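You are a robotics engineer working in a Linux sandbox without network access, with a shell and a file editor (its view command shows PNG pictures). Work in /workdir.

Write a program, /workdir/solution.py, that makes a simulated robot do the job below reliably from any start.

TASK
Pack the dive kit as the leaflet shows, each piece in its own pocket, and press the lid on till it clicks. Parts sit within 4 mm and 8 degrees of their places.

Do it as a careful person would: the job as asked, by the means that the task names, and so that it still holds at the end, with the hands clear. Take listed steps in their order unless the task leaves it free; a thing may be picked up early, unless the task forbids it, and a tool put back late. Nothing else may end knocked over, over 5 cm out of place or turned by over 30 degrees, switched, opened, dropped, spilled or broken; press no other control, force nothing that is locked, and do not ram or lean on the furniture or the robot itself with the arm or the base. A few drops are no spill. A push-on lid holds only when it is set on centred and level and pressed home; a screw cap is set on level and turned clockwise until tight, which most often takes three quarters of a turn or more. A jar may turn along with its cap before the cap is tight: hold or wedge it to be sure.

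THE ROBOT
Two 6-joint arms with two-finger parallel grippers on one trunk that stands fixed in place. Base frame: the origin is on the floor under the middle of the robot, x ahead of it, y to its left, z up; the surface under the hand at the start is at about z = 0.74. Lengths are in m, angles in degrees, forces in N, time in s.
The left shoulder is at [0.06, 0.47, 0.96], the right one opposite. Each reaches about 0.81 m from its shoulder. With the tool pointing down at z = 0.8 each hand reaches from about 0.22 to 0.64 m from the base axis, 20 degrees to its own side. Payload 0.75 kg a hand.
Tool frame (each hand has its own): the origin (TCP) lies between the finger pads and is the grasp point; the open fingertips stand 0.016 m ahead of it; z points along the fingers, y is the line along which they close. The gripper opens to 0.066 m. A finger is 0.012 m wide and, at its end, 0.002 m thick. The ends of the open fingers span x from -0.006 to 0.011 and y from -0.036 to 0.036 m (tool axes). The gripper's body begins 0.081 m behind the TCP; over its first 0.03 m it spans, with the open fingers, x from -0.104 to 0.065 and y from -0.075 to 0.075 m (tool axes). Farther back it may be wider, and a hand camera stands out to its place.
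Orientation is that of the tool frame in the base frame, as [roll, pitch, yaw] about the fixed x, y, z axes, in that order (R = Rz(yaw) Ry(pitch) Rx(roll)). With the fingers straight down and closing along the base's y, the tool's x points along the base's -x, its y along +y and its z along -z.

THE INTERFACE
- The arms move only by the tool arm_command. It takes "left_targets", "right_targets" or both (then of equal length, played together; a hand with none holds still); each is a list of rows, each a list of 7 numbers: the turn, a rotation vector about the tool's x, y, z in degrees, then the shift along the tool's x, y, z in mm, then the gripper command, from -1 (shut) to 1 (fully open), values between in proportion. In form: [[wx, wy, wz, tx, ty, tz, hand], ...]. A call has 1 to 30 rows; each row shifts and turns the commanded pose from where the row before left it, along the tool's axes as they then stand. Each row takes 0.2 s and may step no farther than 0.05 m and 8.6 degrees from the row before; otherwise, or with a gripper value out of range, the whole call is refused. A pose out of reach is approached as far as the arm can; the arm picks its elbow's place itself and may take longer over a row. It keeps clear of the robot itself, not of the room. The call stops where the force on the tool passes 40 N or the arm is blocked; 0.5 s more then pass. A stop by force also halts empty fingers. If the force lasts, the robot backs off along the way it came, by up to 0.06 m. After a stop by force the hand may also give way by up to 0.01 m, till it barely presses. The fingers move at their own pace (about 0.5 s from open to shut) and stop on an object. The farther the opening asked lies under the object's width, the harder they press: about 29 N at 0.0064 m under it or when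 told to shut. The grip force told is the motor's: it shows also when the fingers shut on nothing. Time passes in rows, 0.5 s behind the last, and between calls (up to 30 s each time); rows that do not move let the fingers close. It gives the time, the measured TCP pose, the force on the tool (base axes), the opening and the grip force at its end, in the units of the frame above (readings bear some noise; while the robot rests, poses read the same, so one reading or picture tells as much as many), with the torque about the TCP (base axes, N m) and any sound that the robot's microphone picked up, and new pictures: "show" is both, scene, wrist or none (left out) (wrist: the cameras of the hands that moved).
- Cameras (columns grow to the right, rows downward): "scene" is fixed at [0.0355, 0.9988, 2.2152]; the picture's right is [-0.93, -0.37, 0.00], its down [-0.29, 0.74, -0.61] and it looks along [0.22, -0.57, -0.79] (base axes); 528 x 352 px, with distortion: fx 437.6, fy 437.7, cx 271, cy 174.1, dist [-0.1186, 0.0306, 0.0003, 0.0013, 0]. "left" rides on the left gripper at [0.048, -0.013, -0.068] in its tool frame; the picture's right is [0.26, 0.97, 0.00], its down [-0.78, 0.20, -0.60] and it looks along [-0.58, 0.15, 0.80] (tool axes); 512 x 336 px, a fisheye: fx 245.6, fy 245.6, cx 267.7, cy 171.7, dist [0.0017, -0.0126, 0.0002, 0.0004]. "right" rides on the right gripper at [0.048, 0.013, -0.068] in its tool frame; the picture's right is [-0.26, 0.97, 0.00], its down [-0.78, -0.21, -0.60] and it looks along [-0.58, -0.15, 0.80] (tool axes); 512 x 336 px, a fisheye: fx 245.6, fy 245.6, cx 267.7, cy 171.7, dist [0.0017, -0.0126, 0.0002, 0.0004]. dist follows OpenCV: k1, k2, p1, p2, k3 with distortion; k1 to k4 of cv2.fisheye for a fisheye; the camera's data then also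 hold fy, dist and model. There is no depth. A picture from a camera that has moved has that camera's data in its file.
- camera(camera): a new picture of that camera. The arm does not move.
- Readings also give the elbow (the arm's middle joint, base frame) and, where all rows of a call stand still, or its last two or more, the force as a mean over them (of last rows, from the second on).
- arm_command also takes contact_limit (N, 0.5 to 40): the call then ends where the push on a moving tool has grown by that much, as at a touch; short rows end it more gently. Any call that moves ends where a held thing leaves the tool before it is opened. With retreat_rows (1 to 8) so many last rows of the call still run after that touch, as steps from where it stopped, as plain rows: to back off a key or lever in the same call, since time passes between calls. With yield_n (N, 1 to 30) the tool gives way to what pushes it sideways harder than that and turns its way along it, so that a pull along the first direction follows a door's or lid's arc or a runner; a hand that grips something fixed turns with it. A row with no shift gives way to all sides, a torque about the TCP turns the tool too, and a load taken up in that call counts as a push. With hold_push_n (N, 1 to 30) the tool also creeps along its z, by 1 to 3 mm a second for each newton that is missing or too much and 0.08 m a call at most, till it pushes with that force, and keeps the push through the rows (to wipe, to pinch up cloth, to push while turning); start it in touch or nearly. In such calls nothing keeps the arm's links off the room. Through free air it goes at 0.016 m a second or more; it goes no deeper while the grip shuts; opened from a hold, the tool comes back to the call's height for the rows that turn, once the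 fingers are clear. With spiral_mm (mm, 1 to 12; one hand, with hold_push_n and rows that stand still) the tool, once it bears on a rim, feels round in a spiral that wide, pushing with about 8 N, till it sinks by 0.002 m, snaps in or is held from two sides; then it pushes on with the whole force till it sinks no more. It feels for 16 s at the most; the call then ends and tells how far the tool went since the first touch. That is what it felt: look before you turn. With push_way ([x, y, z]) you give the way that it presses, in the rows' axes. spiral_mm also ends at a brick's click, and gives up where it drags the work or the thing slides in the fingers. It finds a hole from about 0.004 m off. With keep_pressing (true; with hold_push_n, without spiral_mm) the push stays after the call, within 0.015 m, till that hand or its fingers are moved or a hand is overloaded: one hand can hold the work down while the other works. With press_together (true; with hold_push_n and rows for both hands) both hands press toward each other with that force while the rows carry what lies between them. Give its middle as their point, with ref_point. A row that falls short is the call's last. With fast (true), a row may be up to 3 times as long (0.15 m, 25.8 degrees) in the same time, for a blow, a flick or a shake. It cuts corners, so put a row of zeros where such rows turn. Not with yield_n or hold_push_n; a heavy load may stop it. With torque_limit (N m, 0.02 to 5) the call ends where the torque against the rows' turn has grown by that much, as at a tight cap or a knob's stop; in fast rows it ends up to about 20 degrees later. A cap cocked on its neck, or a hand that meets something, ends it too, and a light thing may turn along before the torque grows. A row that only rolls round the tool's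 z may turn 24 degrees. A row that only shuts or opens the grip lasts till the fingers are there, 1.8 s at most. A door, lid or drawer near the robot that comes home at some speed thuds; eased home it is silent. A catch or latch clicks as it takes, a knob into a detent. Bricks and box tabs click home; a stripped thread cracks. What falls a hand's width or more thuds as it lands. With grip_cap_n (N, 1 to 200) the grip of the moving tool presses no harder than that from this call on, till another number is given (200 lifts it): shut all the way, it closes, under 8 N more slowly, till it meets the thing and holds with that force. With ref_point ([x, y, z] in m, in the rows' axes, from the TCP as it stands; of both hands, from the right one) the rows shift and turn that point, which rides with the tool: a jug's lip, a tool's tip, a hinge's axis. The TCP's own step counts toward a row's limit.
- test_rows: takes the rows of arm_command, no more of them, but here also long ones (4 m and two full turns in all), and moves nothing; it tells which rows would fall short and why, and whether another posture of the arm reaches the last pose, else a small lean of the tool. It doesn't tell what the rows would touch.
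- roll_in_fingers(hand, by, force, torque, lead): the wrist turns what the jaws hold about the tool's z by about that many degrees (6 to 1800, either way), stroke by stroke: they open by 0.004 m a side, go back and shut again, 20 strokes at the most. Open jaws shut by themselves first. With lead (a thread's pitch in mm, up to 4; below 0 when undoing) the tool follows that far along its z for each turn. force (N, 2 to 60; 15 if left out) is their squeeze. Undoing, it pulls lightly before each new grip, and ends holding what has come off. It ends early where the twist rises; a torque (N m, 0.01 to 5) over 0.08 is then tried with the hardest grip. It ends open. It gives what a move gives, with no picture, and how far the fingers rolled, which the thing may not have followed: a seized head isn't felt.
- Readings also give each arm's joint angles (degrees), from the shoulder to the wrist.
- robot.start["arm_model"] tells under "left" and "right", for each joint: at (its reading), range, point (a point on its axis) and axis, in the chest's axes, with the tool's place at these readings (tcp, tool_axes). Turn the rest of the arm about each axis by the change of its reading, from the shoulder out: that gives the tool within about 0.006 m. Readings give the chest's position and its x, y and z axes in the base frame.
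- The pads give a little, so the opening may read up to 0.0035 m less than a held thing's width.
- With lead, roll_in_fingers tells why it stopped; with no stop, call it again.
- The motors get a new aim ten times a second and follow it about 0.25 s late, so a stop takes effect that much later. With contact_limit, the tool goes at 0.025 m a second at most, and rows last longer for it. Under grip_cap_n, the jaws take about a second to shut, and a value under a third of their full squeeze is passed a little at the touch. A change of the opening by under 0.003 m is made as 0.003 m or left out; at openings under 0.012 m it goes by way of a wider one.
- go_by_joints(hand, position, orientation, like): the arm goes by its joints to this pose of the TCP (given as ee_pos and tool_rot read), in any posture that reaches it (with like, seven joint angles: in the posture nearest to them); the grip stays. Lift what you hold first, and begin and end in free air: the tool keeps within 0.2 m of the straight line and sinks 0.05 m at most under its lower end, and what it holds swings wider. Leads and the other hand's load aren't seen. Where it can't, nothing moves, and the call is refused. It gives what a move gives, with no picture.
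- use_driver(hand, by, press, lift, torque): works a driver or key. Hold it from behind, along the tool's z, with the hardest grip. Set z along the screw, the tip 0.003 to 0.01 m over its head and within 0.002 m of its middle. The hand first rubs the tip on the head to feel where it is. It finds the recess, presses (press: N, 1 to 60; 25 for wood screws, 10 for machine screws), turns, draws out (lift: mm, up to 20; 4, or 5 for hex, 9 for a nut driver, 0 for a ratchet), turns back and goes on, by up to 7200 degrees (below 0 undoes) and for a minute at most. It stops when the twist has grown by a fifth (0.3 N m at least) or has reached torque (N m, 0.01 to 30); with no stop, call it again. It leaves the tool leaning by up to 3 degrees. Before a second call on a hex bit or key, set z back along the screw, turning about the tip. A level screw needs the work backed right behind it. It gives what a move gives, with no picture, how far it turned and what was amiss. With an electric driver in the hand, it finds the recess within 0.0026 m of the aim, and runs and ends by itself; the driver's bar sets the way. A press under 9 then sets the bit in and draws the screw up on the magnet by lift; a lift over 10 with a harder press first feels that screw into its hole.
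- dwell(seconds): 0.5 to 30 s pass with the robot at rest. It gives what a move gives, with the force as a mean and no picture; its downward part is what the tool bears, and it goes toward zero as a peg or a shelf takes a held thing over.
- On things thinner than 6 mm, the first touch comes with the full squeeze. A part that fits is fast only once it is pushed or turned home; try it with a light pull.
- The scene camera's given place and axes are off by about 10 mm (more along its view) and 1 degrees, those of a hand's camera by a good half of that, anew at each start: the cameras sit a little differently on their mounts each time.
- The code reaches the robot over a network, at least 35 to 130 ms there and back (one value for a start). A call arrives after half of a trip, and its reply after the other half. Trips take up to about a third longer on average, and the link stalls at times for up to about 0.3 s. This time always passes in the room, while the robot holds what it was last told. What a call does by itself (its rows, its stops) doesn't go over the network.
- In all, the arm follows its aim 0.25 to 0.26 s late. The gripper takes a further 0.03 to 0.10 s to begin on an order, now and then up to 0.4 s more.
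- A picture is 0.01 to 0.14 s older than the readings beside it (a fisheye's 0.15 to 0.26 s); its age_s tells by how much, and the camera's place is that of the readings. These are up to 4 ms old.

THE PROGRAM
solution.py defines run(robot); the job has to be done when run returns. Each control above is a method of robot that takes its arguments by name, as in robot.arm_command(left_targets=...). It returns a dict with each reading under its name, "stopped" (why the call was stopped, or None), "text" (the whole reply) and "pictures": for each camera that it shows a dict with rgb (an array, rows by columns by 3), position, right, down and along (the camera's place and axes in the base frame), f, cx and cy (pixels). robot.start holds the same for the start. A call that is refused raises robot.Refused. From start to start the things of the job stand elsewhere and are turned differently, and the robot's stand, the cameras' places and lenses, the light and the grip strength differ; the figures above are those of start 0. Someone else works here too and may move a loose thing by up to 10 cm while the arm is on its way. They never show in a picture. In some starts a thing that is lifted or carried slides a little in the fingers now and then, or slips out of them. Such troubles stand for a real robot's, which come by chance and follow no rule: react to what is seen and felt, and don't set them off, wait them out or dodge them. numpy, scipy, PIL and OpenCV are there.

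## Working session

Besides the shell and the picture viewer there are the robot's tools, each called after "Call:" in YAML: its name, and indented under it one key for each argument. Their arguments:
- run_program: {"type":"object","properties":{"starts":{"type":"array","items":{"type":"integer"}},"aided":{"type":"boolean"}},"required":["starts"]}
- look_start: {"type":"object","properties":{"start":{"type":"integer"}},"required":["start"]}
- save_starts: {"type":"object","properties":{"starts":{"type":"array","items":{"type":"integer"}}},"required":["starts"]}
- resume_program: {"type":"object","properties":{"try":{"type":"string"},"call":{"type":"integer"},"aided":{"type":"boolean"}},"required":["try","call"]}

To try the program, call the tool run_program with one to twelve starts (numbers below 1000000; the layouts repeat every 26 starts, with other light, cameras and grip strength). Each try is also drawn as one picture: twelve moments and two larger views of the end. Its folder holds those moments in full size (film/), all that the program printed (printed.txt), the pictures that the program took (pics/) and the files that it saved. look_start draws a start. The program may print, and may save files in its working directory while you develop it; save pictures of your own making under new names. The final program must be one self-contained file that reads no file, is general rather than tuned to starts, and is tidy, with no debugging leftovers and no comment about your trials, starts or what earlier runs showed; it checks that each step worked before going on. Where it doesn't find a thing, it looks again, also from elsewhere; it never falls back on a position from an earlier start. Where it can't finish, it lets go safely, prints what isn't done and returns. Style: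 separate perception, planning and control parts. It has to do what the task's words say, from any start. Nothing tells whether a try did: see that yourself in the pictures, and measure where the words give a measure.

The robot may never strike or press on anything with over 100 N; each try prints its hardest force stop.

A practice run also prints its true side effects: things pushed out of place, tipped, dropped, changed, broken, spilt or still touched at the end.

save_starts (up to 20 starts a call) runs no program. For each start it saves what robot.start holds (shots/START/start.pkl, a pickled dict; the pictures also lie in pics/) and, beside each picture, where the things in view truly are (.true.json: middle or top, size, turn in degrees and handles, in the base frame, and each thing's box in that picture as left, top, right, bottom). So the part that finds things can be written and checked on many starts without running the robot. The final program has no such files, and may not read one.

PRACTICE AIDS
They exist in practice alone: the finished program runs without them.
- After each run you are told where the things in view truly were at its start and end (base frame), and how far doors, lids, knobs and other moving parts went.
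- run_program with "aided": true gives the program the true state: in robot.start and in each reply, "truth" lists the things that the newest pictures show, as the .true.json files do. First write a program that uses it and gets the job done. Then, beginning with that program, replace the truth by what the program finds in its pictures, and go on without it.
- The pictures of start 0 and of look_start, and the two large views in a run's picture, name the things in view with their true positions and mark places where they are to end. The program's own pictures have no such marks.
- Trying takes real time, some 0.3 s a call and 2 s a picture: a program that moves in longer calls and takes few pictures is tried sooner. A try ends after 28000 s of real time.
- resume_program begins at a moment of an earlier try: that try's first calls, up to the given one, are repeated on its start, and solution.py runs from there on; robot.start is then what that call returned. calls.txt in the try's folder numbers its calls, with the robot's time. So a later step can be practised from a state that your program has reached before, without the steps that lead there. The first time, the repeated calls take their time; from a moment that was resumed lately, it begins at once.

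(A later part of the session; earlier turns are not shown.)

```bash
cd /workdir; cat src/24_things.py src/30_vision.py
```

```text
# ======================================================================
# Models: the case and the kit
# ======================================================================

TABLE_TOP = 740.0
BOARD_TOP = 748.0

# The case's frame lies on the foam: x to the right as in the leaflet, y away from the robot.
FOAM_TOP = 788.0
FOAM = rectangle(269.2, 179.6)


@dataclass(frozen=True)
class Pocket:
    x: float
    y: float
    width: float
    length: float
    depth: float
    round: bool = False

    def edges(self):
        if self.round:
            return [painted(circle(self.width, self.x, self.y), 0, DARK, outside=True, step=3)]
        outline = rectangle(self.width, self.length, self.x, self.y)
        mouth = (self.x, self.y, self.width / 2, self.length / 2, 0)
        rim = painted(outline, 0, DARK, outside=True, step=4)
        floor = painted(outline, -self.depth, DARK, outside=True, floor=mouth, step=6)
        return [rim, floor] if self.width > 20 else [rim]


POCKETS = {
    'housing': [Pocket(-88, 50, 82.7, 60.8, 22)],
    'camera': [Pocket(-4, 50, 67.7, 48.7, 14)],
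    'charger': [Pocket(64, 50, 51.6, 45.6, 14)],
    'light': [Pocket(88, -14, 41.5, 41.5, 16, True)],
    'buckle': [Pocket(x, -66, 41.6, 27.7, 11) for x in (30, 90)],
    'float': [Pocket(-68, -66, 111.7, 30.1, 15)],
    'red filter': [Pocket(-115, -14, 11.4, 53.5, 28)],
    'purple filter': [Pocket(-87, -14, 11.4, 53.5, 28)],
    'orange filter': [Pocket(-59, -14, 11.4, 53.5, 28)],
    'screw': [Pocket(118, y, 11, 11, 27, True) for y in (68, 30)],
    'battery': [Pocket(x, -14, 12.5, 33.5, 19) for x in (-22, 6, 34)],
}


CASE = Shape([box(286, 196, BOARD_TOP - FOAM_TOP, 0)])
CASE.edges = Edges.join([painted(FOAM, 0, DARK, step=6)] + [
    edges for pockets in POCKETS.values() for pocket in pockets for edges in pocket.edges()])

# The fixture that the case sits in and the furniture around it, in the case's frame.
TABLE = box(3000, 3000, -500, TABLE_TOP - FOAM_TOP)
BOARD = box(880, 330, TABLE_TOP - FOAM_TOP, BOARD_TOP - FOAM_TOP, x=50, y=-18)
CRADLE = box(304, 214, BOARD_TOP - FOAM_TOP, -24)
RACK = box(210, 70, BOARD_TOP - FOAM_TOP, -24, x=293, y=-10)
SCREW_BLOCK = box(80, 34, BOARD_TOP - FOAM_TOP, -18, x=435, y=-74)
SIDE_WALL = box(400, 3000, -500, 1000, x=870)
LEAFLET = Solid([(x, y + lean, z) for x, y in ((-160, 275), (285, 208), (285, 500), (-160, 500))
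                 for z, lean in ((-50, 0), (230, 60))])
FURNITURE = (TABLE, BOARD, CRADLE, CASE, RACK, SCREW_BLOCK, SIDE_WALL, LEAFLET)


@dataclass(frozen=True)
class Grip:
    """A block of a part whose two faces across an axis the fingers may take."""
    low: tuple
    high: tuple
    axis: int
    cost: float = 0.0


UPRIGHT, UPSIDE_DOWN = np.eye(4), about(X_AXIS, 180)
ON_SIDE = [about(X_AXIS, 90), about(X_AXIS, -90)]
ON_END = [about(Y_AXIS, 90), about(Y_AXIS, -90)]
ROUND = 24


@dataclass(eq=False)
class Kind:
    """A kind of part. Its frame lies in its middle, with z up as it sits in its pocket."""
    name: str
    tone: int
    shape: Shape
    grips: list
    folds: int              # it looks the same after this fraction of a turn about its z
    rests: list             # ways to lie on a flat top, the usual ones first
    usual_rests: int = 1
    turn: float = 0.0       # about z, from the case's frame to the packed part's

    @property
    def twins(self):
        return about(Z_AXIS, np.arange(self.folds) * 360 / self.folds)


def housing():
    latch = painted(rectangle(21.8, 21.4, 0, -5.4), 40.2, DARK, frame(-Y_AXIS, Z_AXIS))
    ring = painted(circle(23.4, 15.2), 19.7, DARK, outside=True)
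    shape = Shape([box(80.4, 58.3, -20, 11, SILVER, 5.7), box(33.5, 33.5, 6, 19.7, DARK, 4.2, 15.2)],
                  [ring, latch])
    grips = [Grip((-37, -29, -17), (37, 29, 9), 1), Grip((-37, -26, -20), (-6, 26, 11), 2, 2)]
    return Kind('housing', SILVER, shape, grips, 1, [UPRIGHT, *ON_END, *ON_SIDE, UPSIDE_DOWN])


def action_camera():
    rings = [painted(circle(23.4, 15, -4.1), 15.8, DARK, outside=True),
             painted(circle(18.4, 15, -4.1), 15.8, DARK)]
    shape = Shape([box(65.7, 45.7, -15.5, 9.6, DARK, 3.5), box(26.7, 26.7, 7, 15.8, DARK, 2.2, 15, -4.1)],
                  rings)
    grips = [Grip((-31, -23, -14), (31, 23, 8), 1), Grip((-31, -21, -15.5), (-3, 21, 9.5), 2, 2)]
    return Kind('camera', DARK, shape, grips, 1, [UPRIGHT, *ON_END, *ON_SIDE, UPSIDE_DOWN])


def charger():
    slots = [painted(rectangle(33.6, 11.6, 0, y), 14, DARK) for y in (9, -9)]
    grips = [Grip((-23, -22, -12), (23, 22, 12), 1), Grip((-25, -20, -12), (25, 20, 12), 0)]
    return Kind('charger', WHITE, Shape([box(50, 44, -14, 14, WHITE, 4.1)], slots), grips, 2,
                [UPRIGHT, ON_SIDE[0], ON_END[0], UPSIDE_DOWN])


def dive_light():
    shape = Shape([cylinder(39.6, -15, 14.3, GREEN, 1.5, sides=32)],
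                  [painted(circle(32.4, sides=32), 15, GREEN, outside=True)])
    return Kind('light', GREEN, shape, [Grip((-4, -20, -14), (4, 20, 13.5), 1)], ROUND,
                [UPRIGHT, ON_SIDE[0], UPSIDE_DOWN])


def buckle():
    prongs = [box(15.2, 2.9, -1.5, 12.6, BLUE, 0.8, 0, y) for y in (-6.35, 0, 6.35)]
    grips = [Grip((-7.5, -7.8, -1), (7.5, 7.8, 12.6), 1), Grip((-7.6, -7.8, -1), (7.6, 7.8, 12.6), 0, 0.5),
             Grip((-19, -13, -13), (19, 13, -0.5), 1), Grip((-20, -12, -13), (20, 12, -0.5), 0)]
    return Kind('buckle', BLUE, Shape([box(39.6, 25.6, -13, -0.4, BLUE, 1.9), *prongs]), grips, 2,
                [UPRIGHT, ON_SIDE[0], ON_END[0], UPSIDE_DOWN])


def dive_float():
    bands = Edges.join([painted(rectangle(4.5, 14, x), 14, DARK, about(X_AXIS, roll))
                        for x in (-30, 30) for roll in range(0, 360, 90)])
    shape = Shape([box(109.5, 27.5, -14, 14, YELLOW, 6.6)], [bands[np.abs(bands.tangent[:, 0]) < 0.5]])
    return Kind('float', YELLOW, shape, [Grip((-50, -14, -11), (50, 14, 11), 1)], 2, [UPRIGHT])


def colour_filter(name, tone):
    grips = [Grip((-25, -5, -21), (25, 5, 21), 1), Grip((-26, -5, -21), (26, 5, 21), 0, 1)]
    return Kind(name, tone, Shape([box(51.5, 9.7, -22, 22, tone, 2.1)]), grips, 2,
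                [UPRIGHT, ON_SIDE[0], ON_END[0]], turn=90)


def knob_screw():
    shape = Shape([cylinder(25.2, 9.8, 22.5, DARK, 2.3), cylinder(9.5, -6, 10.3, DARK, 0.3, sides=16),
                   cylinder(4.5, -22, -5.5, ANY, 0.3, sides=12)], step=2)
    return Kind('screw', DARK, shape, [Grip((-5, -12.5, 9.8), (5, 12.5, 22.5), 1)], ROUND,
                [ON_SIDE[0], UPSIDE_DOWN], usual_rests=2)


def battery():
    labels = [painted(rectangle(26.6, 19.4, 0, -3.9), 5.45, DARK, frame(way * X_AXIS, Z_AXIS))
              for way in (1, -1)]
    grips = [Grip((-15.5, -5.5, -16.5), (15.5, 5.5, 16.5), 1),
             Grip((-16, -5.5, -16.5), (16, 5.5, 16.5), 0, 1)]
    return Kind('battery', WHITE, Shape([box(31.8, 10.9, -17, 16.9, WHITE, 1.2)], labels), grips, 2,
                [UPRIGHT, ON_SIDE[0], ON_END[0], UPSIDE_DOWN], usual_rests=3, turn=90)


def clear_lid():
    handle = [box(95.3, 15.6, 20, 31, DARK, 2.3)] + [box(11.6, 15.6, 3, 22, DARK, 2.3, x) for x in (-42, 42)]
    gasket = ([box(250, 1.8, -30.5, -25.2, DIM, 0.85, 0, y) for y in (98, -98)]
              + [box(1.8, 160, -30.5, -25.2, DIM, 0.85, x) for x in (143, -143)])
    shape = Shape([*handle, *gasket, box(286, 196, -31, 3, CLEAR)])
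    edges = shape.edges
    edges.crisp[:] = False
    sparse = np.arange(len(edges.point)) % 3 == 0
    shape.edges = edges[(edges.point[:, 2] > 6) | ((edges.tone == DIM) & sparse)]
    return Kind('lid', DARK, shape, [Grip((-34, -7.8, 20), (34, 7.8, 31), 1)], 2, [UPRIGHT])


# The kit in the leaflet's order.
KIT = [housing(), action_camera(), charger(), dive_light(), buckle(), dive_float(),
       colour_filter('red filter', RED), colour_filter('purple filter', PURPLE),
       colour_filter('orange filter', ORANGE), knob_screw(), battery()]
LID = clear_lid()


def seat_in(pocket, kind):
    """The pose of a packed part in the case's frame."""
    return pose((pocket.x, pocket.y, -pocket.depth - kind.shape.low[2]), (0, 0, kind.turn))


@dataclass(eq=False)
class Part:
    kind: Kind
    pose: np.ndarray
    packed: bool = False


# ======================================================================
# Perception: pictures and the fitting of shapes to their edges
# ======================================================================

HUES = {YELLOW: (48, 16), GREEN: (148, 28), BLUE: (220, 18), RED: (357, 12),
        PURPLE: (280, 28), ORANGE: (27, 12)}


def tone_match(colour, tone):
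    """How well colours, relative to the grey of the work board, fit a tone: 0 to 1."""
    high, low = colour.max(-1), colour.min(-1)
    saturation = (high - low) / (high + 0.08)
    if tone == DARK:
        return ramp(high, 0.72, 0.5) * ramp(high - low, 0.3, 0.18)
    if tone == WHITE:
        return ramp(low, 0.5, 0.85) * ramp(saturation, 0.26, 0.16)
    if tone == SILVER:
        return ramp(low, 0.35, 0.6) * ramp(saturation, 0.3, 0.2)
    if tone not in HUES:
        return np.full(high.shape, 0.5)
    red, green, blue = np.moveaxis(colour, -1, 0)
    hue = np.degrees(np.arctan2(np.sqrt(3) * (green - blue), 2 * red - green - blue))
    centre, width = HUES[tone]
    vivid = ramp(saturation, 0.42, 0.55) if tone == BLUE else ramp(saturation, 0.25, 0.45)
    return ramp(np.abs(wrap(hue - centre)), 1.4 * width, 0.8 * width) * vivid


def tones_match(colour, tones):
    """tone_match with one tone for each row of colours."""
    result = np.empty(colour.shape[:-1])
    for tone in np.unique(tones):
        result[tones == tone] = tone_match(colour[tones == tone], tone)
    return result


class Lens:
    """A hand camera's fisheye projection."""

    def __init__(self, picture):
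        self.focal = np.array([picture['f'], picture['fy']])
        self.centre = np.array([picture['cx'], picture['cy']])
        self.distortion = np.array(picture['dist'])
        height, width = picture['rgb'].shape[:2]
        self.size = np.array([width, height])
        self.grid = self.rays(np.dstack(np.meshgrid(np.arange(width), np.arange(height))))
        lit = (picture['rgb'].max(2) > 8).astype(np.uint8)
        radius = norm(self.grid[..., :2])
        rim = np.quantile(radius[lit > 0], 0.997)
        self.field = cv2.erode((radius < rim).astype(np.uint8), np.ones((7, 7)), borderValue=0) > 0

    def stretch(self, angle):
        return 1 + np.polyval(np.append(self.distortion[::-1], 0), angle * angle)

    def pixels(self, points):
        side = norm(points[..., :2]) + 1e-9
        angle = np.arctan2(side, points[..., 2])
        scale = angle * self.stretch(angle) / side
        return self.centre + self.focal * points[..., :2] * scale[..., None]

    def rays(self, pixels):
        flat = (pixels - self.centre) / self.focal
        bent = angle = norm(flat) + 1e-9
        for _ in range(6):
            angle = bent / self.stretch(angle)
        return np.concatenate([flat * (np.sin(angle) / bent)[..., None],
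                               np.cos(angle)[..., None]], -1)

    def cover(self, shape, placed, margin):
        """The pixels that a shape, at a pose in the camera's frame, covers."""
        covered = np.zeros(self.size[::-1], np.uint8)
        into_shape = inverse(placed)
        far = carry(into_shape, self.grid[1::3, 1::3].reshape(-1, 3) * 1000.0)
        coarse = shape.blocks(into_shape[:3, 3], far, 0.0).reshape(self.grid[1::3, 1::3].shape[:2])
        coarse = np.kron(coarse, np.ones((3, 3), np.uint8))[:self.size[1], :self.size[0]]
        covered[:coarse.shape[0], :coarse.shape[1]] = coarse
        return cv2.dilate(covered, cv2.getStructuringElement(cv2.MORPH_ELLIPSE, (2 * margin + 1,) * 2)) > 0


class View:
    """One picture with the camera's pose, the joint readings and the usable pixels."""

    def __init__(self, rgb, lens, camera, clear, joints=None):
        self.lens, self.camera, self.joints = lens, camera, joints
        self.clear = clear & lens.field
        self.colour = rgb / self.neutral_grey(rgb)

    def neutral_grey(self, rgb):
        """The commonest pale, unsaturated colour, as a reference for exposure and colour cast."""
        colours = rgb[::3, ::3][self.clear[::3, ::3]].astype(np.float32)
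        high = colours.max(1)
        pale = (high - colours.min(1) < 0.17 * high) & (high > 0.6 * np.quantile(high, 0.8))
        return np.median(colours[pale] if pale.sum() > 300 else colours, 0) + 1.0

    def pixels(self, points):
        return self.lens.pixels(carry(inverse(self.camera), points))

    def usable(self, pixels):
        column, row = np.moveaxis(np.clip(pixels.round().astype(int), 0, self.lens.size - 1), -1, 0)
        return self.clear[row, column]

    def sample(self, pixels):
        grid = np.atleast_2d(pixels).astype(np.float32).reshape(len(pixels), -1, 2)
        values = cv2.remap(self.colour, grid, None, cv2.INTER_LINEAR)
        return values.reshape(pixels.shape[:-1] + (3,))

    def on_level(self, pixels, height):
        rays = self.lens.rays(pixels) @ self.camera[:3, :3].T
        eye = self.camera[:3, 3]
        return eye + rays * ((height - eye[2]) / np.minimum(rays[..., 2], -1e-3))[..., None]


def hidden(view, points, others):
    """Which points the others, pairs of a body and its pose, hide from the camera."""
    eye = view.camera[:3, 3]
    result = np.zeros(len(points), bool)
    for body, placed in others:
        near = norm(np.cross(unit(points - eye), placed[:3, 3] - eye)) < body.extent + 2
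        if near.any():
            into_body = inverse(placed)
            result[near] |= body.blocks(carry(into_body, eye), carry(into_body, points[near]), 0.0)
    return result


def visible_contour(view, shape, placed, others=()):
    contour = shape.contour(carry(inverse(placed), view.camera[:3, 3]))
    points = carry(placed, contour.point)
    return contour[view.usable(view.pixels(points)) & ~hidden(view, points, others)]


@dataclass
class Matches:
    """Contour points, each with the plane through the camera in which its edge was seen."""
    point: np.ndarray
    plane: np.ndarray
    weight: np.ndarray
    certain: np.ndarray
    expected: int

    def residuals(self, view, placed):
        """Distances from the seen edges in pixels, and their change with a nudge of the pose."""
        points = carry(placed, self.point)
        sight = points - view.camera[:3, 3]
        slope = self.plane @ view.camera[:3, :3].T * (view.lens.focal[0] / norm(sight))[:, None]
        turning = np.radians(np.cross(points - placed[:3, 3], slope))
        return dot(sight, slope), np.hstack([slope, turning])


def match_edges(view, shape, placed, reach, others=()):
    """Look for each contour point's edge within reach pixels across it."""
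    contour = visible_contour(view, shape, placed, others)
    if reach > 3:
        contour = contour[contour.certain]
    if not len(contour.point):
        return Matches(contour.point, contour.point, np.zeros(0), contour.certain, 0)
    seen_from = inverse(view.camera) @ placed
    points = carry(seen_from, contour.point)
    pixel_size = norm(points)[:, None] / view.lens.focal[0]
    outward = contour.outward @ seen_from[:3, :3].T * pixel_size
    tangent = contour.tangent @ seen_from[:3, :3].T * pixel_size
    centre = view.lens.pixels(points)
    across = view.lens.pixels(points + outward) - centre
    along = unit(view.lens.pixels(points + tangent) - centre)
    steps = np.arange(-reach - 1.5, reach + 1.51, 0.5)
    line = centre[:, None] + across[:, None] * steps[:, None]
    profile = view.sample(line[:, :, None] + along[:, None, None] * np.arange(-1, 2)[:, None]).mean(2)
    contrast = norm(profile[:, 2:] - profile[:, :-2])
    peak, before, after = contrast[:, 2:-2], contrast[:, 1:-3], contrast[:, 3:-1]
    fitting = tones_match(profile, contour.tone)
    toned = fitting[:, :-6] * (1 - 0.6 * fitting[:, 6:])
    toned[~contour.certain | (contour.tone == ANY)] = 0.5
    dim = contour.tone == DIM
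    toned[dim] = ramp((profile[dim, 5:-1] - profile[dim, 1:-5]).mean(-1), 0.0, 0.1) - 0.1
    strength = ramp(peak, 0.02, 0.2) ** 0.5 * (0.1 + toned) * ((peak >= before) & (peak > after))
    strength *= view.usable(line[:, 3:-3])
    best = (strength * np.exp(-(steps[3:-3] / reach) ** 2)).argmax(1)
    peak, before, after, strength = (values[np.arange(len(best)), best]
                                     for values in (peak, before, after, strength))
    offset = steps[3:-3][best] + 0.25 * (before - after) / np.minimum(before - 2 * peak + after, -1e-6)
    plane = unit(np.cross(tangent, points + outward * offset[:, None]))
    found = strength > 0.1
    weight = ramp(strength, 0.0, 0.5) * np.where(contour.certain, 1.0, 0.4)
    return Matches(contour.point[found], plane[found], weight[found], contour.certain[found],
                   int(contour.certain.sum()))


@dataclass
class Fit:
    pose: np.ndarray
    information: np.ndarray     # what the pictures alone tell about a nudge of the pose
    agreeing: float             # contour points that lie on a fitting edge
    expected: int

    @property
    def quality(self):
        return self.agreeing / (self.expected + 4.0)


LOOSE = spread(15, 15, 15, 15, 15, 15)


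def adjust(matches, placed, reach, prior, anchor):
    """The pose that best suits pairs of matches and their view; stray edges count ever less."""
    weight = np.concatenate([match.weight for match, _ in matches])
    for scale in (0.6 * reach, 0.4 * reach, 0.25 * reach):
        residual, slope = map(np.concatenate, zip(*(
            match.residuals(view, placed) for match, view in matches)))
        trusted = slope.T * (weight / (1 + (residual / scale) ** 2))
        information = trusted @ slope
        step = -np.linalg.solve(information + prior,
                                trusted @ residual + prior @ twist_between(anchor, placed))
        placed = nudge(placed, step)
    close = ramp(np.abs(residual + slope @ step), 1.3, 0.7) * ramp(weight, 0.2, 0.5)
    certain = np.concatenate([match.certain for match, _ in matches])
    return Fit(placed, information, close[certain].sum(), sum(match.expected for match, _ in matches))


def fit_shape(shape, guess, views, reaches=(8, 5, 3, 2, 2), prior=LOOSE, others=(), anchor=None):
    """Move a shape until its contours lie on the edges in the views; prior ties it to anchor."""
    placed, anchor = guess, guess if anchor is None else anchor
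    for reach in reaches:
        matches = [(match_edges(view, shape, placed, reach, others), view) for view in views]
        fit = adjust(matches, placed, reach, prior, anchor)
        placed = fit.pose
    return fit


def score_poses(shape, candidates, shifts, views, width, others=()):
    """Share of the contour that has a fitting edge within width mm, for each pose and shift."""
    agreeing, expected = np.zeros((2, len(candidates), len(shifts)))
    for view, (index, placed) in itertools.product(views, enumerate(candidates)):
        contour = shape.contour(carry(inverse(placed), view.camera[:3, 3]))
        contour = contour[contour.certain]
        contour = contour[::len(contour.point) // 70 + 1]
        if not len(contour.point):
            continue
        points = carry(placed, contour.point)[:, None] + shifts
        across = (contour.outward @ placed[:3, :3].T * width)[:, None]
        pixels = view.pixels(np.stack([points - across, points + across], 1))
        seen = view.usable(pixels).all(1) & ~hidden(view, points[:, len(shifts) // 2], others)[:, None]
        colour = view.sample(pixels)
        fitting = tones_match(colour, contour.tone)
        edge = ramp(norm(colour[:, 0] - colour[:, 1]), 0.05, 0.35)
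        agreeing[index] += (seen * edge * fitting[:, 0] * (1 - 0.5 * fitting[:, 1])).sum(0)
        expected[index] += seen.sum(0)
    return agreeing / (expected + 12.0)


def level_shifts(reach, step):
    steps = np.arange(-int(reach / step), int(reach / step) + 1) * step
    return at_height(np.dstack(np.meshgrid(steps, steps)).reshape(-1, 2), 0)


def best_guesses(shape, candidates, shifts, views, width, count, others=()):
    """The most promising of the shifted candidates, as pairs of score and pose."""
    scores = score_poses(shape, candidates, shifts, views, width, others)
    order = np.argsort(-scores.max(1))[:count]
    return [(scores[index].max(), pose(shifts[scores[index].argmax()]) @ candidates[index])
            for index in order]
```

```bash
cd /workdir; cat src/34_calibration.py src/40_motion.py
```

```text
# ======================================================================
# Perception: finding the case and calibrating the arms on it
# ======================================================================

def find_mount(lens, nominal, pictures):
    """The camera's pose in the tool frame, from pictures of the fingers at known openings."""
    everywhere = np.ones(lens.size[::-1], bool)
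    seen = [(View(rgb, lens, np.eye(4), everywhere), fingertips(opening)) for rgb, opening in pictures]
    anchor = tool = inverse(nominal)
    prior = spread(5, 5, 5, 0.7, 0.7, 0.7)
    for reach in (30, 20, 12, 8, 5, 3, 2):
        matches = [(match_edges(view, shape, tool, reach), view) for view, shape in seen]
        fit = adjust(matches, tool, reach, prior, anchor)
        tool = fit.pose
    return inverse(tool), fit.quality


def find_case(view):
    """Search a view for a dark rectangle in an orange rim, and fit the case to it."""
    cell, centre = 5.0, view.camera[:3, 3] * (1, 1, 0) + (0, 0, FOAM_TOP)
    grid = centre + level_shifts(500, cell)
    pixels = view.pixels(grid).reshape(2 * (int(np.sqrt(len(grid))),) + (2,))
    colour, usable = view.sample(pixels), view.usable(pixels)
    orange, dark = (np.float32(tone_match(colour, tone) * usable) for tone in (ORANGE, DARK))
    near = level_shifts(200, cell).reshape(81, 81, 3)
    guesses = []
    for yaw in range(0, 180, 10):
        outside = (np.abs(near @ about(Z_AXIS, yaw)[:3, :3]) - CASE.high)[..., :2].max(-1)
        ring, inside = np.exp(-(outside / 15) ** 2), 0.2 * (outside < -15)
        score = cv2.filter2D(orange, -1, ring - 3 * inside) + cv2.filter2D(dark, -1, inside)
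        guesses.append((score.max(), pose(grid[score.argmax()], (0, 0, yaw))))
    guesses.sort(key=lambda guess: -guess[0])
    return max((acquire_case(view, guess @ about(Z_AXIS, turn))
                for _, guess in guesses[:3] for turn in (0, 180)), key=lambda fit: fit.quality)


def acquire_case(view, guess):
    """Fit the case in a view whose camera pose may be some degrees off."""
    fit = fit_shape(CASE, guess, [view])
    if fit.quality < 0.8:
        candidates = [nudge(guess, (0, 0, rise, 0, 0, turn))
                      for rise in (-16, 0, 16) for turn in (-6, -3, 0, 3, 6)]
        for _, start in best_guesses(CASE, candidates, level_shifts(40, 4), [view], 4, 4):
            fit = max(fit, fit_shape(CASE, start, [view], (10, 8, 6, 4, 3, 2, 2)),
                      key=lambda other: other.quality)
    return fit


class Sighting:
    """Where a hand's camera saw the case at given joint readings."""

    ARM_SCATTER = np.diag(np.square([0.3, 0.3, 0.3, 0.08, 0.08, 0.08]))

    def __init__(self, view, fit):
        self.joints = view.joints
        self.seen = inverse(view.camera) @ fit.pose
        covariance = np.linalg.inv(fit.information + LOOSE) + self.ARM_SCATTER
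        self.whiten = np.linalg.inv(np.linalg.cholesky(covariance))


ERROR_SIZES = np.array([3.0] * 6 + [6.0] * 3 + [0.5] * 3 + [1.5] * 3 + [0.5] * 3)


def set_errors(kinematics, errors):
    """Joint zero offsets, then the twists of the arm's stand and of the hand on its wrist."""
    shoulder = pose(kinematics.shoulder)
    kinematics.offsets = errors[:6]
    kinematics.stand = nudge(shoulder, errors[6:12]) @ inverse(shoulder)
    kinematics.flange = nudge(np.eye(4), errors[12:])


def calibrate(arms, case, case_is_free):
    """Fit each arm's errors so that all its sightings put the case at one level pose.

    Returns that pose and how far the sightings stay from it, in standard deviations.
    """
    def place(values):
        x, y, yaw = values[:3] * case_is_free
        return nudge(case, (x, y, 0, 0, 0, yaw))

    def misfits(values):
        result = []
        for arm, errors in zip(arms, values[3:].reshape(len(arms), -1)):
            set_errors(arm.kinematics, errors)
            joints, seen, whiten = (np.array([getattr(sighting, name) for sighting in arm.sightings])
                                    for name in ('joints', 'seen', 'whiten'))
            twists = twist_between(place(values), arm.kinematics.tool(joints) @ arm.mount @ seen)
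            result.append(np.einsum('nij,nj->ni', whiten, twists))
        return np.concatenate(result)

    sizes = np.concatenate([(100.0, 100.0, 20.0), np.tile(ERROR_SIZES, len(arms))])
    values = least_squares(lambda values: np.append(misfits(values), values / sizes),
                           np.zeros(len(sizes)), x_scale=sizes, loss='soft_l1', f_scale=2.0).x
    return place(values), norm(misfits(values)) / np.sqrt(6)


# ======================================================================
# Planning: clearance, routes and viewpoints
# ======================================================================

POINTING_DOWN = frame(-X_AXIS, Y_AXIS)


def clearance(tools, balls, obstacles, enough=60.0):
    """For each tool pose, the least distance between the balls and the obstacles."""
    centres, radii = balls
    points = carry(tools, centres)
    low, high = points.min((0, 1)), points.max((0, 1))
    result = np.full(len(tools), enough)
    for body, placed in obstacles:
        origin = placed[:3, 3]
        if norm(origin - np.clip(origin, low, high)) < body.extent + radii.max() + enough:
            distance = body.distance((points - origin) @ placed[:3, :3]) - radii
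            result = np.minimum(result, distance.min(1))
    return result


def joint_line(kinematics, start, end):
    """Joint values from start (left out) to end, a row's length apart."""
    distance, angle = gap(kinematics.tool(start), kinematics.tool(end))
    count = int(max(distance / 30, angle / 6, np.abs(end - start).max() / 7)) + 1
    return np.linspace(start, end, count + 1)[1:]


def tool_line(kinematics, start, end, step=8.0):
    """Joint values that take the tool along a straight line from start (left out) to end."""
    twist = twist_between(start, end)
    count = int(max(norm(twist[:3]) / step, norm(twist[3:]) / 4)) + 1
    return kinematics.joints(nudge(start, np.outer(np.arange(1, count + 1) / count, twist)))


DETOURS = sorted((np.array([waist, -lift, fold, 0, 0, 0]) for waist in (0, -6, 6, -12, 12)
                  for lift, fold in ((0, 0), (3, 0), (6, 0), (10, 0), (15, 0), (16, 14), (26, 22))),
                 key=lambda detour: np.abs(detour).sum())


def plan_route(kinematics, start, end, balls, obstacles, wanted=25.0):
    """A path in joint space that bends up and aside just enough to keep its distance."""
    line = joint_line(kinematics, start, end)
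    if len(line) < 3:
        return line
    share = np.arange(1, len(line) + 1) / len(line)
    bulge = ramp(np.minimum(share, 1 - share), 0, max(0.25, 1.5 / len(line)))
    at_ends = clearance(kinematics.tool(np.array([start, end])), balls, obstacles)
    needed = np.minimum(wanted, np.interp(share, (0, 1), at_ends) - 3 + wanted * bulge)
    best, best_spare = line, -np.inf
    for detour in DETOURS:
        path = line + np.outer(bulge, detour)
        if kinematics.margin(path[:-1]).min() < min(0, kinematics.margin(start)):
            continue
        spare = (clearance(kinematics.tool(path), balls, obstacles) - needed).min()
        if spare > best_spare:
            best, best_spare = path, spare
        if spare >= 0:
            break
    return best


def tool_orientations(tilts=(15, 30, 45)):
    leans = [np.eye(4)] + [about(Z_AXIS, way) @ about(Y_AXIS, -tilt) @ about(Z_AXIS, -way)
                           for tilt in tilts for way in range(0, 360, 45)]
    return np.array([lean @ about(Z_AXIS, yaw) @ POINTING_DOWN
                     for lean in leans for yaw in range(0, 360, 20)])


ORIENTATIONS = tool_orientations()


def viewpoints(arm, target, distance, obstacles, room=45.0, angle=18.0):
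    """Joint values from which the camera has the target at a distance, just ahead of the fingertips.

    The angle is measured from the tool's axis towards the fingers. Also returns the sight lines.
    """
    sight = about(Y_AXIS, -angle)[:3, 2]
    tools = ORIENTATIONS.copy()
    tools[:, :3, 3] = target - tools[:, :3, :3] @ (arm.mount[:3, 3] + distance * sight)
    joints = arm.kinematics.joints(tools)
    sights = tools[:, :3, :3] @ sight
    good = (arm.kinematics.margin(joints) > 6) & (np.abs(joints[:, 3]) < 80) & (sights[:, 2] < -0.5)
    if good.any():
        good[good] = clearance(tools[good], gripper_balls(FULL_OPENING), obstacles, room + 1) > room
    return joints[good], sights[good]


def most_varied(features, count, first=0):
    """Indices of rows that lie as far from each other as may be."""
    chosen = [first]
    while len(chosen) < min(count, len(features)):
        chosen.append(np.min([norm(features - features[index]) for index in chosen], 0).argmax())
    return chosen
```

```bash
cd /workdir; cat src/44_grasping.py src/60_arm.py
```

```text
# ======================================================================
# Planning: grasps, and regrasps by way of the work board
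# ======================================================================

LIFT = 35.0             # a hand comes and goes straight from this far above its grasp
FINGER_ROOM = 8.0       # the fingers open by this much more than the part's width


@dataclass
class Grasps:
    """Poses of the tool in a part's frame, with the widths held and how poor the holds are."""
    tool: np.ndarray
    width: np.ndarray
    cost: np.ndarray

    def __getitem__(self, chosen):
        return Grasps(*(values[chosen] for values in vars(self).values()))

    def __len__(self):
        return len(self.cost)


def opening_for(width):
    return min(width + FINGER_ROOM, FULL_OPENING)


def hand_clearance(tools, widths, obstacles, enough=12.0):
    """clearance for hands that are open for grasps of various widths."""
    result = np.empty(len(tools))
    for width in np.unique(widths):
        chosen = np.flatnonzero(widths == width)
        for some in np.array_split(chosen, len(chosen) // 500 + 1):
            result[some] = clearance(tools[some], gripper_balls(opening_for(width)), obstacles, enough)
    return result


def tip_places(low, high):
    """Where along one side of a grip the fingertips may go."""
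    middle, half = (low + high) / 2, (high - low) / 2
    places = [half - inset for inset in (4.5, 7, 10, 14) if inset < half - 1 and half < 25]
    places = places or [offset for offset in (10, 20) if offset < half - 7]
    return middle + np.array([0.0, *places, *np.negative(places)])


def grasps_at(grip):
    low, high = np.array(grip.low, float), np.array(grip.high, float)
    across = np.eye(3)[grip.axis]
    tips = np.array(list(itertools.product(*(
        [(low[axis] + high[axis]) / 2] if axis == grip.axis else tip_places(low[axis], high[axis])
        for axis in range(3)))))
    flat = across == 0
    inset = np.minimum(tips - low, high - tips)[:, flat].min(1)
    lever = norm((tips * flat)[:, :2])
    tools, costs = [], []
    for angle in range(0, 360, 5):
        facing = about(across, angle) @ frame(np.roll(across, 1), across)
        way = facing[:3, 2][flat]
        depth = ((np.where(way > 0, low[flat], high[flat]) - tips[:, flat]) / -(way + 1e-9)).__abs__().min(1)
        chosen = depth < 20
        for roll in (0, 180):
            tools.append(pose(tips[chosen]) @ facing @ about(Z_AXIS, roll) @ pose(-TIP))
            costs.append((2 * ramp(depth, 14, 3) ** 2 + ramp(inset, 8, 3) + 0.06 * lever)[chosen])
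    costs = np.concatenate(costs) + grip.cost
    return Grasps(np.concatenate(tools), np.full(len(costs), (high - low)[grip.axis]), costs)


def grasps_of(kind):
    """All grasps in which nothing of the hand but the fingers' ends meets the part."""
    grasps = Grasps(*map(np.concatenate, zip(*(vars(grasps_at(grip)).values() for grip in kind.grips))))
    return grasps[hand_clearance(grasps.tool, grasps.width, [(kind.shape, np.eye(4))]) > 1.5]


def posture_cost(kinematics, tools):
    """How awkward it is for an arm to work at the tool poses; infinite where it cannot."""
    joints = kinematics.joints(tools)
    margin = kinematics.margin(joints)
    good = (margin > 1.0) & (np.abs(joints[:, 3]) < 110) & (tools[:, 2, 2] < -0.4)
    good[good] = kinematics.margin(kinematics.joints(raised(tools[good], LIFT))) > 0
    cost = (2 * ramp(margin, 10, 0) ** 2 + ramp(joints[:, 2], 50, 20) + ramp(joints[:, 4], 30, 10)
            + ramp(np.abs(joints[:, 3]), 50, 110) + (1 + tools[:, 2, 2]))
    return np.where(good, cost, np.inf)


def crowding_cost(room):
    return np.where(room > 1.0, 2.5 * ramp(room, 5, 1) ** 2 + 0.5 * ramp(room, 12, 4), np.inf)


def outline_balls(shape):
    """Balls that stand for a part in collision checks."""
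    points = np.vstack([solid.edges(14).point for solid in shape.solids]
                       + [solid.corners for solid in shape.solids])
    radii = np.concatenate([solid.edges(14).radius for solid in shape.solids]
                           + [np.full(len(solid.corners), solid.radius) for solid in shape.solids])
    return points, radii


class Transfer:
    """Plans how a part gets to its goal: directly, or by being put down and taken anew.

    The goal is a stack of acceptable poses of the part, each with a cost.
    """

    REGRASP = 7.0
    LEANS = np.array([0, 6, -6, 12, -12, 20, -20])
    SPOTS = [(x, -146) for x in (-70, -30, 0, 30, 60, 90, 130, 180, 250)] + [(200, -100), (310, -100)]
    LID_SPOTS = [(x, y) for x in (-270, -330) for y in (-90, -30)]

    def __init__(self, kind, goals, goal_costs, arms, case, obstacles):
        self.kind, self.arms, self.obstacles = kind, arms, obstacles
        self.goals, self.goal_costs = goals, goal_costs
        self.grasps = grasps_of(kind)
        self.finish = [self.at_poses(arm, goals, goal_costs, self.grasps)[0] for arm in arms]
        self.sites, self.site_rests = self.free_sites(case)
        self.site_costs = np.where(self.site_rests < kind.usual_rests, 0.0, 3.0) + self.REGRASP
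        self.to_go = self.onward(self.finish)
        self.widenings = 0

    def free_sites(self, case):
        """Poses in which the part can lie on the board clear of everything, and their rests."""
        sites, rests = [], []
        others = [(body, placed) for body, placed in self.obstacles if body not in (TABLE, BOARD)]
        for index, rest in enumerate(self.kind.rests):
            period = 360 / self.kind.folds if abs(rest[2, 2]) > 0.9 else 360
            turned = about(Z_AXIS, np.arange(0, period, 15)) @ rest
            height = BOARD_TOP - FOAM_TOP - self.kind.shape.bottom(rest)
            spots = self.LID_SPOTS if self.kind is LID else self.SPOTS
            poses = np.concatenate([case @ pose((x, y, height)) @ turned for x, y in spots])
            free = poses[clearance(poses, outline_balls(self.kind.shape), others, 12.0) > 8.0]
            sites.append(free)
            rests.append(np.full(len(free), index))
        return np.concatenate(sites), np.concatenate(rests)

    def at_poses(self, arm, poses, costs, grasps):
        """For each grasp, the least cost of having the part at one of the poses, and which one."""
        tools = (poses[:, None] @ grasps.tool).reshape(-1, 4, 4)
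        total = np.full(len(tools), np.inf)
        downward = tools[:, 2, 2] < -0.4
        total[downward] = posture_cost(arm.kinematics, tools[downward])
        total = total.reshape(len(poses), -1) + costs[:, None]
        tools = tools.reshape(len(poses), -1, 4, 4)
        return self.least_clear(total, lambda rows, columns: (tools[rows, columns], grasps.width[columns]))

    def least_clear(self, costs, hands, rounds=5):
        """Least cost and its row for each column, checking only the likely rows for collisions."""
        best, best_rows = np.full(costs.shape[1], np.inf), np.zeros(costs.shape[1], int)
        for _ in range(rounds if costs.size else 0):
            columns = np.flatnonzero(costs.min(0) < best)
            rows = costs[:, columns].argmin(0)
            total = costs[rows, columns] + crowding_cost(hand_clearance(*hands(rows, columns), self.obstacles))
            costs[rows, columns] = np.inf
            better = total < best[columns]
            best[columns[better]], best_rows[columns[better]] = total[better], rows[better]
        return best, best_rows

    def at_sites(self, arm, grasps):
        """Posture costs and twins for all sites (rows) and grasps (columns)."""
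        costs = np.full((len(self.sites), len(grasps)), np.inf, np.float32)
        twins = np.zeros(costs.shape, np.int8)
        for rest in np.unique(self.site_rests):
            rows = np.flatnonzero(self.site_rests == rest)
            for index, twin in enumerate(self.kind.twins):
                tools = self.sites[rows[0]] @ twin @ grasps.tool
                columns = np.flatnonzero((tools[:, 2, 2] < -0.4) & (np.abs(tools[:, 2, 1]) < 0.25))
                room = hand_clearance(tools[columns], grasps.width[columns],
                                      [(TABLE, pose((0, 0, FOAM_TOP + BOARD_TOP - TABLE_TOP)))])
                columns = columns[room > 1.0]
                tools = (self.sites[rows, None] @ (twin @ grasps.tool[columns])).reshape(-1, 4, 4)
                cost = posture_cost(arm.kinematics, tools) + 8 * np.abs(tools[:, 2, 1])
                block = np.ix_(rows, columns)
                cost = cost.reshape(len(rows), len(columns))
                twins[block] = np.where(cost < costs[block], index, twins[block])
                costs[block] = np.minimum(cost, costs[block])
        return costs, twins

    def site_hands(self, grasps, twins, sites, chosen):
        poses = self.sites[sites] @ self.kind.twins[twins[sites, chosen]]
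        return poses @ grasps.tool[chosen], grasps.width[chosen]

    def onward(self, holding):
        """Cost to go from lying at each site, given that from each arm's each grasp."""
        result = np.full(len(self.sites), np.inf)
        for arm, onward in zip(self.arms, holding):
            useful = np.isfinite(onward)
            grasps = self.grasps[useful]
            costs, twins = self.at_sites(arm, grasps)
            result = np.minimum(result, self.least_clear(
                (costs + grasps.cost + onward[useful]).T,
                lambda chosen, sites: self.site_hands(grasps, twins, sites, chosen))[0])
        return result + self.site_costs

    def by_sites(self, arm, grasps):
        """For each grasp, the cost to go by way of its best site, and the part's pose there."""
        costs, twins = self.at_sites(arm, grasps)
        best, sites = self.least_clear(costs + self.to_go[:, None],
                                       lambda sites, chosen: self.site_hands(grasps, twins, sites, chosen))
        return best, self.sites[sites] @ self.kind.twins[twins[sites, np.arange(len(grasps))]]

    def widen(self):
        """Allow for one more regrasp; False once that has been done often enough."""
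        self.widenings += 1
        if self.widenings > 3 or not np.isfinite(self.to_go).any():
            return False
        some = np.arange(len(self.grasps))[self.grasps.cost < np.quantile(self.grasps.cost, 0.6)]
        holding = [np.full(len(self.grasps), np.inf) for _ in self.arms]
        for arm, costs in zip(self.arms, holding):
            costs[some] = self.by_sites(arm, self.grasps[some])[0]
        self.to_go = np.minimum(self.to_go, self.onward(holding))
        return True

    def first_grasp(self, placed, shunned=()):
        """The best way to take the part where it lies, as cost, arm, tool pose and width."""
        best = (np.inf, None, None, None)
        for lean in self.LEANS:
            penalty = 0.4 * abs(lean)
            if best[0] < penalty + self.REGRASP:
                break
            leaned = Grasps(self.grasps.tool @ pose(TIP) @ about(X_AXIS, lean) @ pose(-TIP),
                            self.grasps.width, self.grasps.cost + penalty)
            poses = placed @ self.kind.twins
            for arm, finish in zip(self.arms, self.finish):
                costs, twins = self.at_poses(arm, poses, np.zeros(len(poses)), leaned)
                tools = poses[twins] @ leaned.tool
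                costs += leaned.cost + 3 * np.abs(tools[:, 2, 1])
                for tool in shunned:
                    costs += 4 * ramp(gap(tool, tools)[1], 25, 5)
                chosen = np.flatnonzero(np.isfinite(costs))
                if len(chosen):
                    costs = costs[chosen] + np.minimum(finish[chosen], self.by_sites(arm, self.grasps[chosen])[0])
                    index = chosen[costs.argmin()]
                    if costs.min() < best[0]:
                        best = (costs.min(), arm, tools[index], leaned.width[index])
        if best[1] is None and self.widen():
            return self.first_grasp(placed, shunned)
        return best

    def next_place(self, arm, tool, width):
        """Where to put the part from a grasp: cost, its pose and whether that is a goal."""
        held = Grasps(tool[None], np.array([width]), np.zeros(1))
        direct, goal = self.at_poses(arm, self.goals, self.goal_costs, held)
        indirect, site = self.by_sites(arm, held)
        if not np.isfinite([direct, indirect]).any() and self.widen():
            return self.next_place(arm, tool, width)
        return (direct[0], self.goals[goal[0]], True) if direct <= indirect else (indirect[0], site[0], False)


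def release_poses(kind, seat):
    """Poses from which a part that is let go slides into its seat, and their costs."""
    poses, costs = [], []
    depth = FOAM_TOP - kind.shape.bottom(seat)
    tilts = [(X_AXIS, 0)]
    if kind.shape.size[1] > 42:
        tilts += [(X_AXIS, tilt) for tilt in (-10, -7, -4, 4, 7, 10)]
    for drop, (axis, tilt) in itertools.product((2, 5, 8), tilts):
        if drop < depth - 5:
            low = pose((0, 0, kind.shape.low[2]))
            tilted = seat @ low @ about(axis, tilt) @ inverse(low)
            tilted = raised(tilted, kind.shape.bottom(seat) + drop - kind.shape.bottom(tilted))
            poses.append(tilted @ kind.twins)
            costs += [0.2 * (drop - 2) + 0.3 * abs(tilt)] * kind.folds
    return np.concatenate(poses), np.array(costs)


# ======================================================================
# Control
# ======================================================================

class Blocked(Exception):
    """The robot ended a move early."""


class Arm:
    """Drives one arm in joint space, making up for the friction of its soft joints."""

    MOST_ROWS = 30
    FRICTION = np.array([0.15, 1.1, 0.35, 0.08, 0.15, 0.12])
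    SAG = np.array([0.0, 0.0, 0.25, 0.0, 0.15, 0.0])
    SAG_BY_REACH = np.array([0.0, 0.0028, 0.0, 0.0, 0.0, 0.0])
    COMPLIANCE = np.array([0.24, 0.17, 0.12, 0.4, 0.3, 0.4])      # degrees for each N m
    STICKS_WITHIN = np.array([0.15, 0.12, 0.3, 0.0, 0.0, 0.0])

    def __init__(self, robot, side):
        self.robot, self.side = robot, side
        self.kinematics = Kinematics(side)
        self.grip = FULL_OPENING
        self.read(robot.start)
        self.command = self.joints.copy()
        self.trim = np.zeros(6)
        self.load = 0.0     # N that pull the fingertips down; negative for a push against them
        picture = robot.start['pictures'][side]
        self.lens = Lens(picture)
        camera = frame(picture['right'], picture['down'], 1000 * np.array(picture['position']))
        camera[:3, :3] = Rotation.from_matrix(camera[:3, :3]).as_matrix()
        self.mount = inverse(self.reading) @ camera
        self.finger_masks = {}
        self.sightings = []

    def read(self, reply):
        self.reading = pose(1000 * np.array(reply[self.side + '_ee_pos']))
        self.reading[:3, :3] = Rotation.from_euler(
            'xyz', reply[self.side + '_tool_rot'], degrees=True).as_matrix()
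        self.joints = self.kinematics.ideal_joints(self.reading)
        if np.isnan(self.joints).any():
            self.joints = np.delete(reply[self.side + '_joint angles'], 2)
        self.opening = 1000 * reply[self.side + '_gripper_width']
        self.force = np.array(reply[self.side + '_contact_force'])
        self.reply = reply

    @property
    def tool(self):
        return self.kinematics.tool(self.joints)

    def rows(self, commands):
        """Rows for arm_command that lead through the joint commands, split where too long."""
        rows, last = [], self.command
        grip = float(np.clip(2 * self.grip / FULL_OPENING - 1, -1, 1))
        for command in commands:
            for count in itertools.count(1):
                tools = self.kinematics.ideal_tool(np.linspace(last, command, count + 1))
                steps = twist_between(np.eye(4), inverse(tools[:-1]) @ tools[1:])
                if norm(steps[:, :3]).max() < 45 and norm(steps[:, 3:]).max() < 8:
                    break
            rows += [[*step[3:].tolist(), *step[:3].tolist(), grip] for step in steps]
            last = command
        return rows

    def send(self, commands, show=False, **options):
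        rows = self.rows(commands)
        self.command = np.array(commands[-1])
        for first in range(0, len(rows), self.MOST_ROWS):
            if show and first + self.MOST_ROWS >= len(rows):
                options['show'] = 'wrist'
            targets = {self.side + '_targets': rows[first:first + self.MOST_ROWS]}
            self.read(self.robot.arm_command(**targets, **options))
            if self.reply['stopped']:
                self.command = self.joints.copy()
                raise Blocked(self.reply['stopped'])

    def go_by_joints(self, joints):
        """An absolute move, after which the commanded pose is known exactly."""
        tool = self.kinematics.ideal_tool(joints)
        self.read(self.robot.go_by_joints(
            hand=self.side, position=(tool[:3, 3] / 1000).tolist(),
            orientation=Rotation.from_matrix(tool[:3, :3]).as_euler('xyz', degrees=True).tolist(),
            like=np.insert(joints, 2, 0.0).tolist()))
        self.command = np.array(joints)

    def slack(self, joints, direction):
        """How far the joints stay from their command when they last moved in these directions."""
        frames = np.stack(self.kinematics.chain(joints), -3)
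        places = frames[..., :3, 3]
        reach = norm((places[..., 4, :] - self.kinematics.shoulder)[..., :2])[..., None]
        axes = np.einsum('...jab,jb->...ja', frames[..., :6, :3, :3], self.kinematics.axes)
        torques = -self.load * np.cross(axes, places[..., 6:, :] - places[..., :6, :])[..., 2] / 1000
        return (self.SAG + self.SAG_BY_REACH * reach + self.COMPLIANCE * torques + self.trim
                - self.FRICTION * direction)

    def follow(self, path, rest=0, show=False, **options):
        """Lead the joints themselves, not just their commands, along a path."""
        path = np.array(path)
        direction = np.tanh(np.diff(path, axis=0, prepend=[self.joints]) / 0.03)
        commands = list(path - self.slack(path, direction))
        self.send(commands + commands[-1:] * rest, show, **options)

    def step_to(self, target, focus, learning=0.4):
        """One short move towards a tool pose, leaving small errors to the wrist's finer joints.

        The focus is the point of the tool's frame whose place counts most.
        """
        change = self.kinematics.joints(target) - self.joints
        if np.isnan(change).any():
            raise Blocked('out of reach')
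        free = np.abs(change) >= self.STICKS_WITHIN
        free[1] &= not -0.6 < change[1] < 0
        if not free.all():
            slopes = self.kinematics.jacobian(self.joints)
            slopes[:3] += np.radians(np.cross(slopes[3:].T, self.tool[:3, :3] @ focus)).T
            weights = np.array([1.0, 1.0, 0.3, 0.5, 0.5, 0.8])
            slopes *= weights[:, None]
            damped = np.vstack([slopes[:, free], 0.1 * np.eye(free.sum())])
            wanted = np.append(weights * self.error(target, focus), np.zeros(free.sum()))
            change = np.zeros(6)
            change[free] = np.linalg.lstsq(damped, wanted, rcond=None)[0]
        goal = self.joints + change
        count = int(np.abs(change).max() / 2.5) + 1
        self.follow(np.linspace(self.joints, goal, count + 1)[1:], rest=1)
        self.trim = np.clip(self.trim + learning * free * np.clip(self.joints - goal, -0.5, 0.5), -1, 1)

    def error(self, target, focus):
        """The twist about the focus that would bring the tool to the target."""
        return twist_between(self.tool @ pose(focus), target @ pose(focus))

    def settle(self, target, focus, sideways, upright, tries=8):
        """Step until the focus is within tolerances of its target; tells whether it got there."""
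        for attempt in range(tries + 1):
            error = self.error(target, focus)
            if norm(error[:2]) < sideways and abs(error[2]) < upright and norm(error[3:]) < 1.2:
                return True
            if attempt < tries:
                self.step_to(target, focus)
        return False

    def set_grip(self, opening, **options):
        self.grip = opening
        self.send([self.command] * 2, **options)

    def view(self):
        """The picture that came with the last reply."""
        opening = round(self.opening)
        if opening not in self.finger_masks:
            self.finger_masks[opening] = self.lens.cover(whole_fingers(opening), inverse(self.mount), 3)
        return View(self.reply['pictures'][self.side]['rgb'], self.lens, self.tool @ self.mount,
                    ~self.finger_masks[opening], self.joints)

    def look(self):
        self.send([self.command] * 2, show=True)
        return self.view()
```

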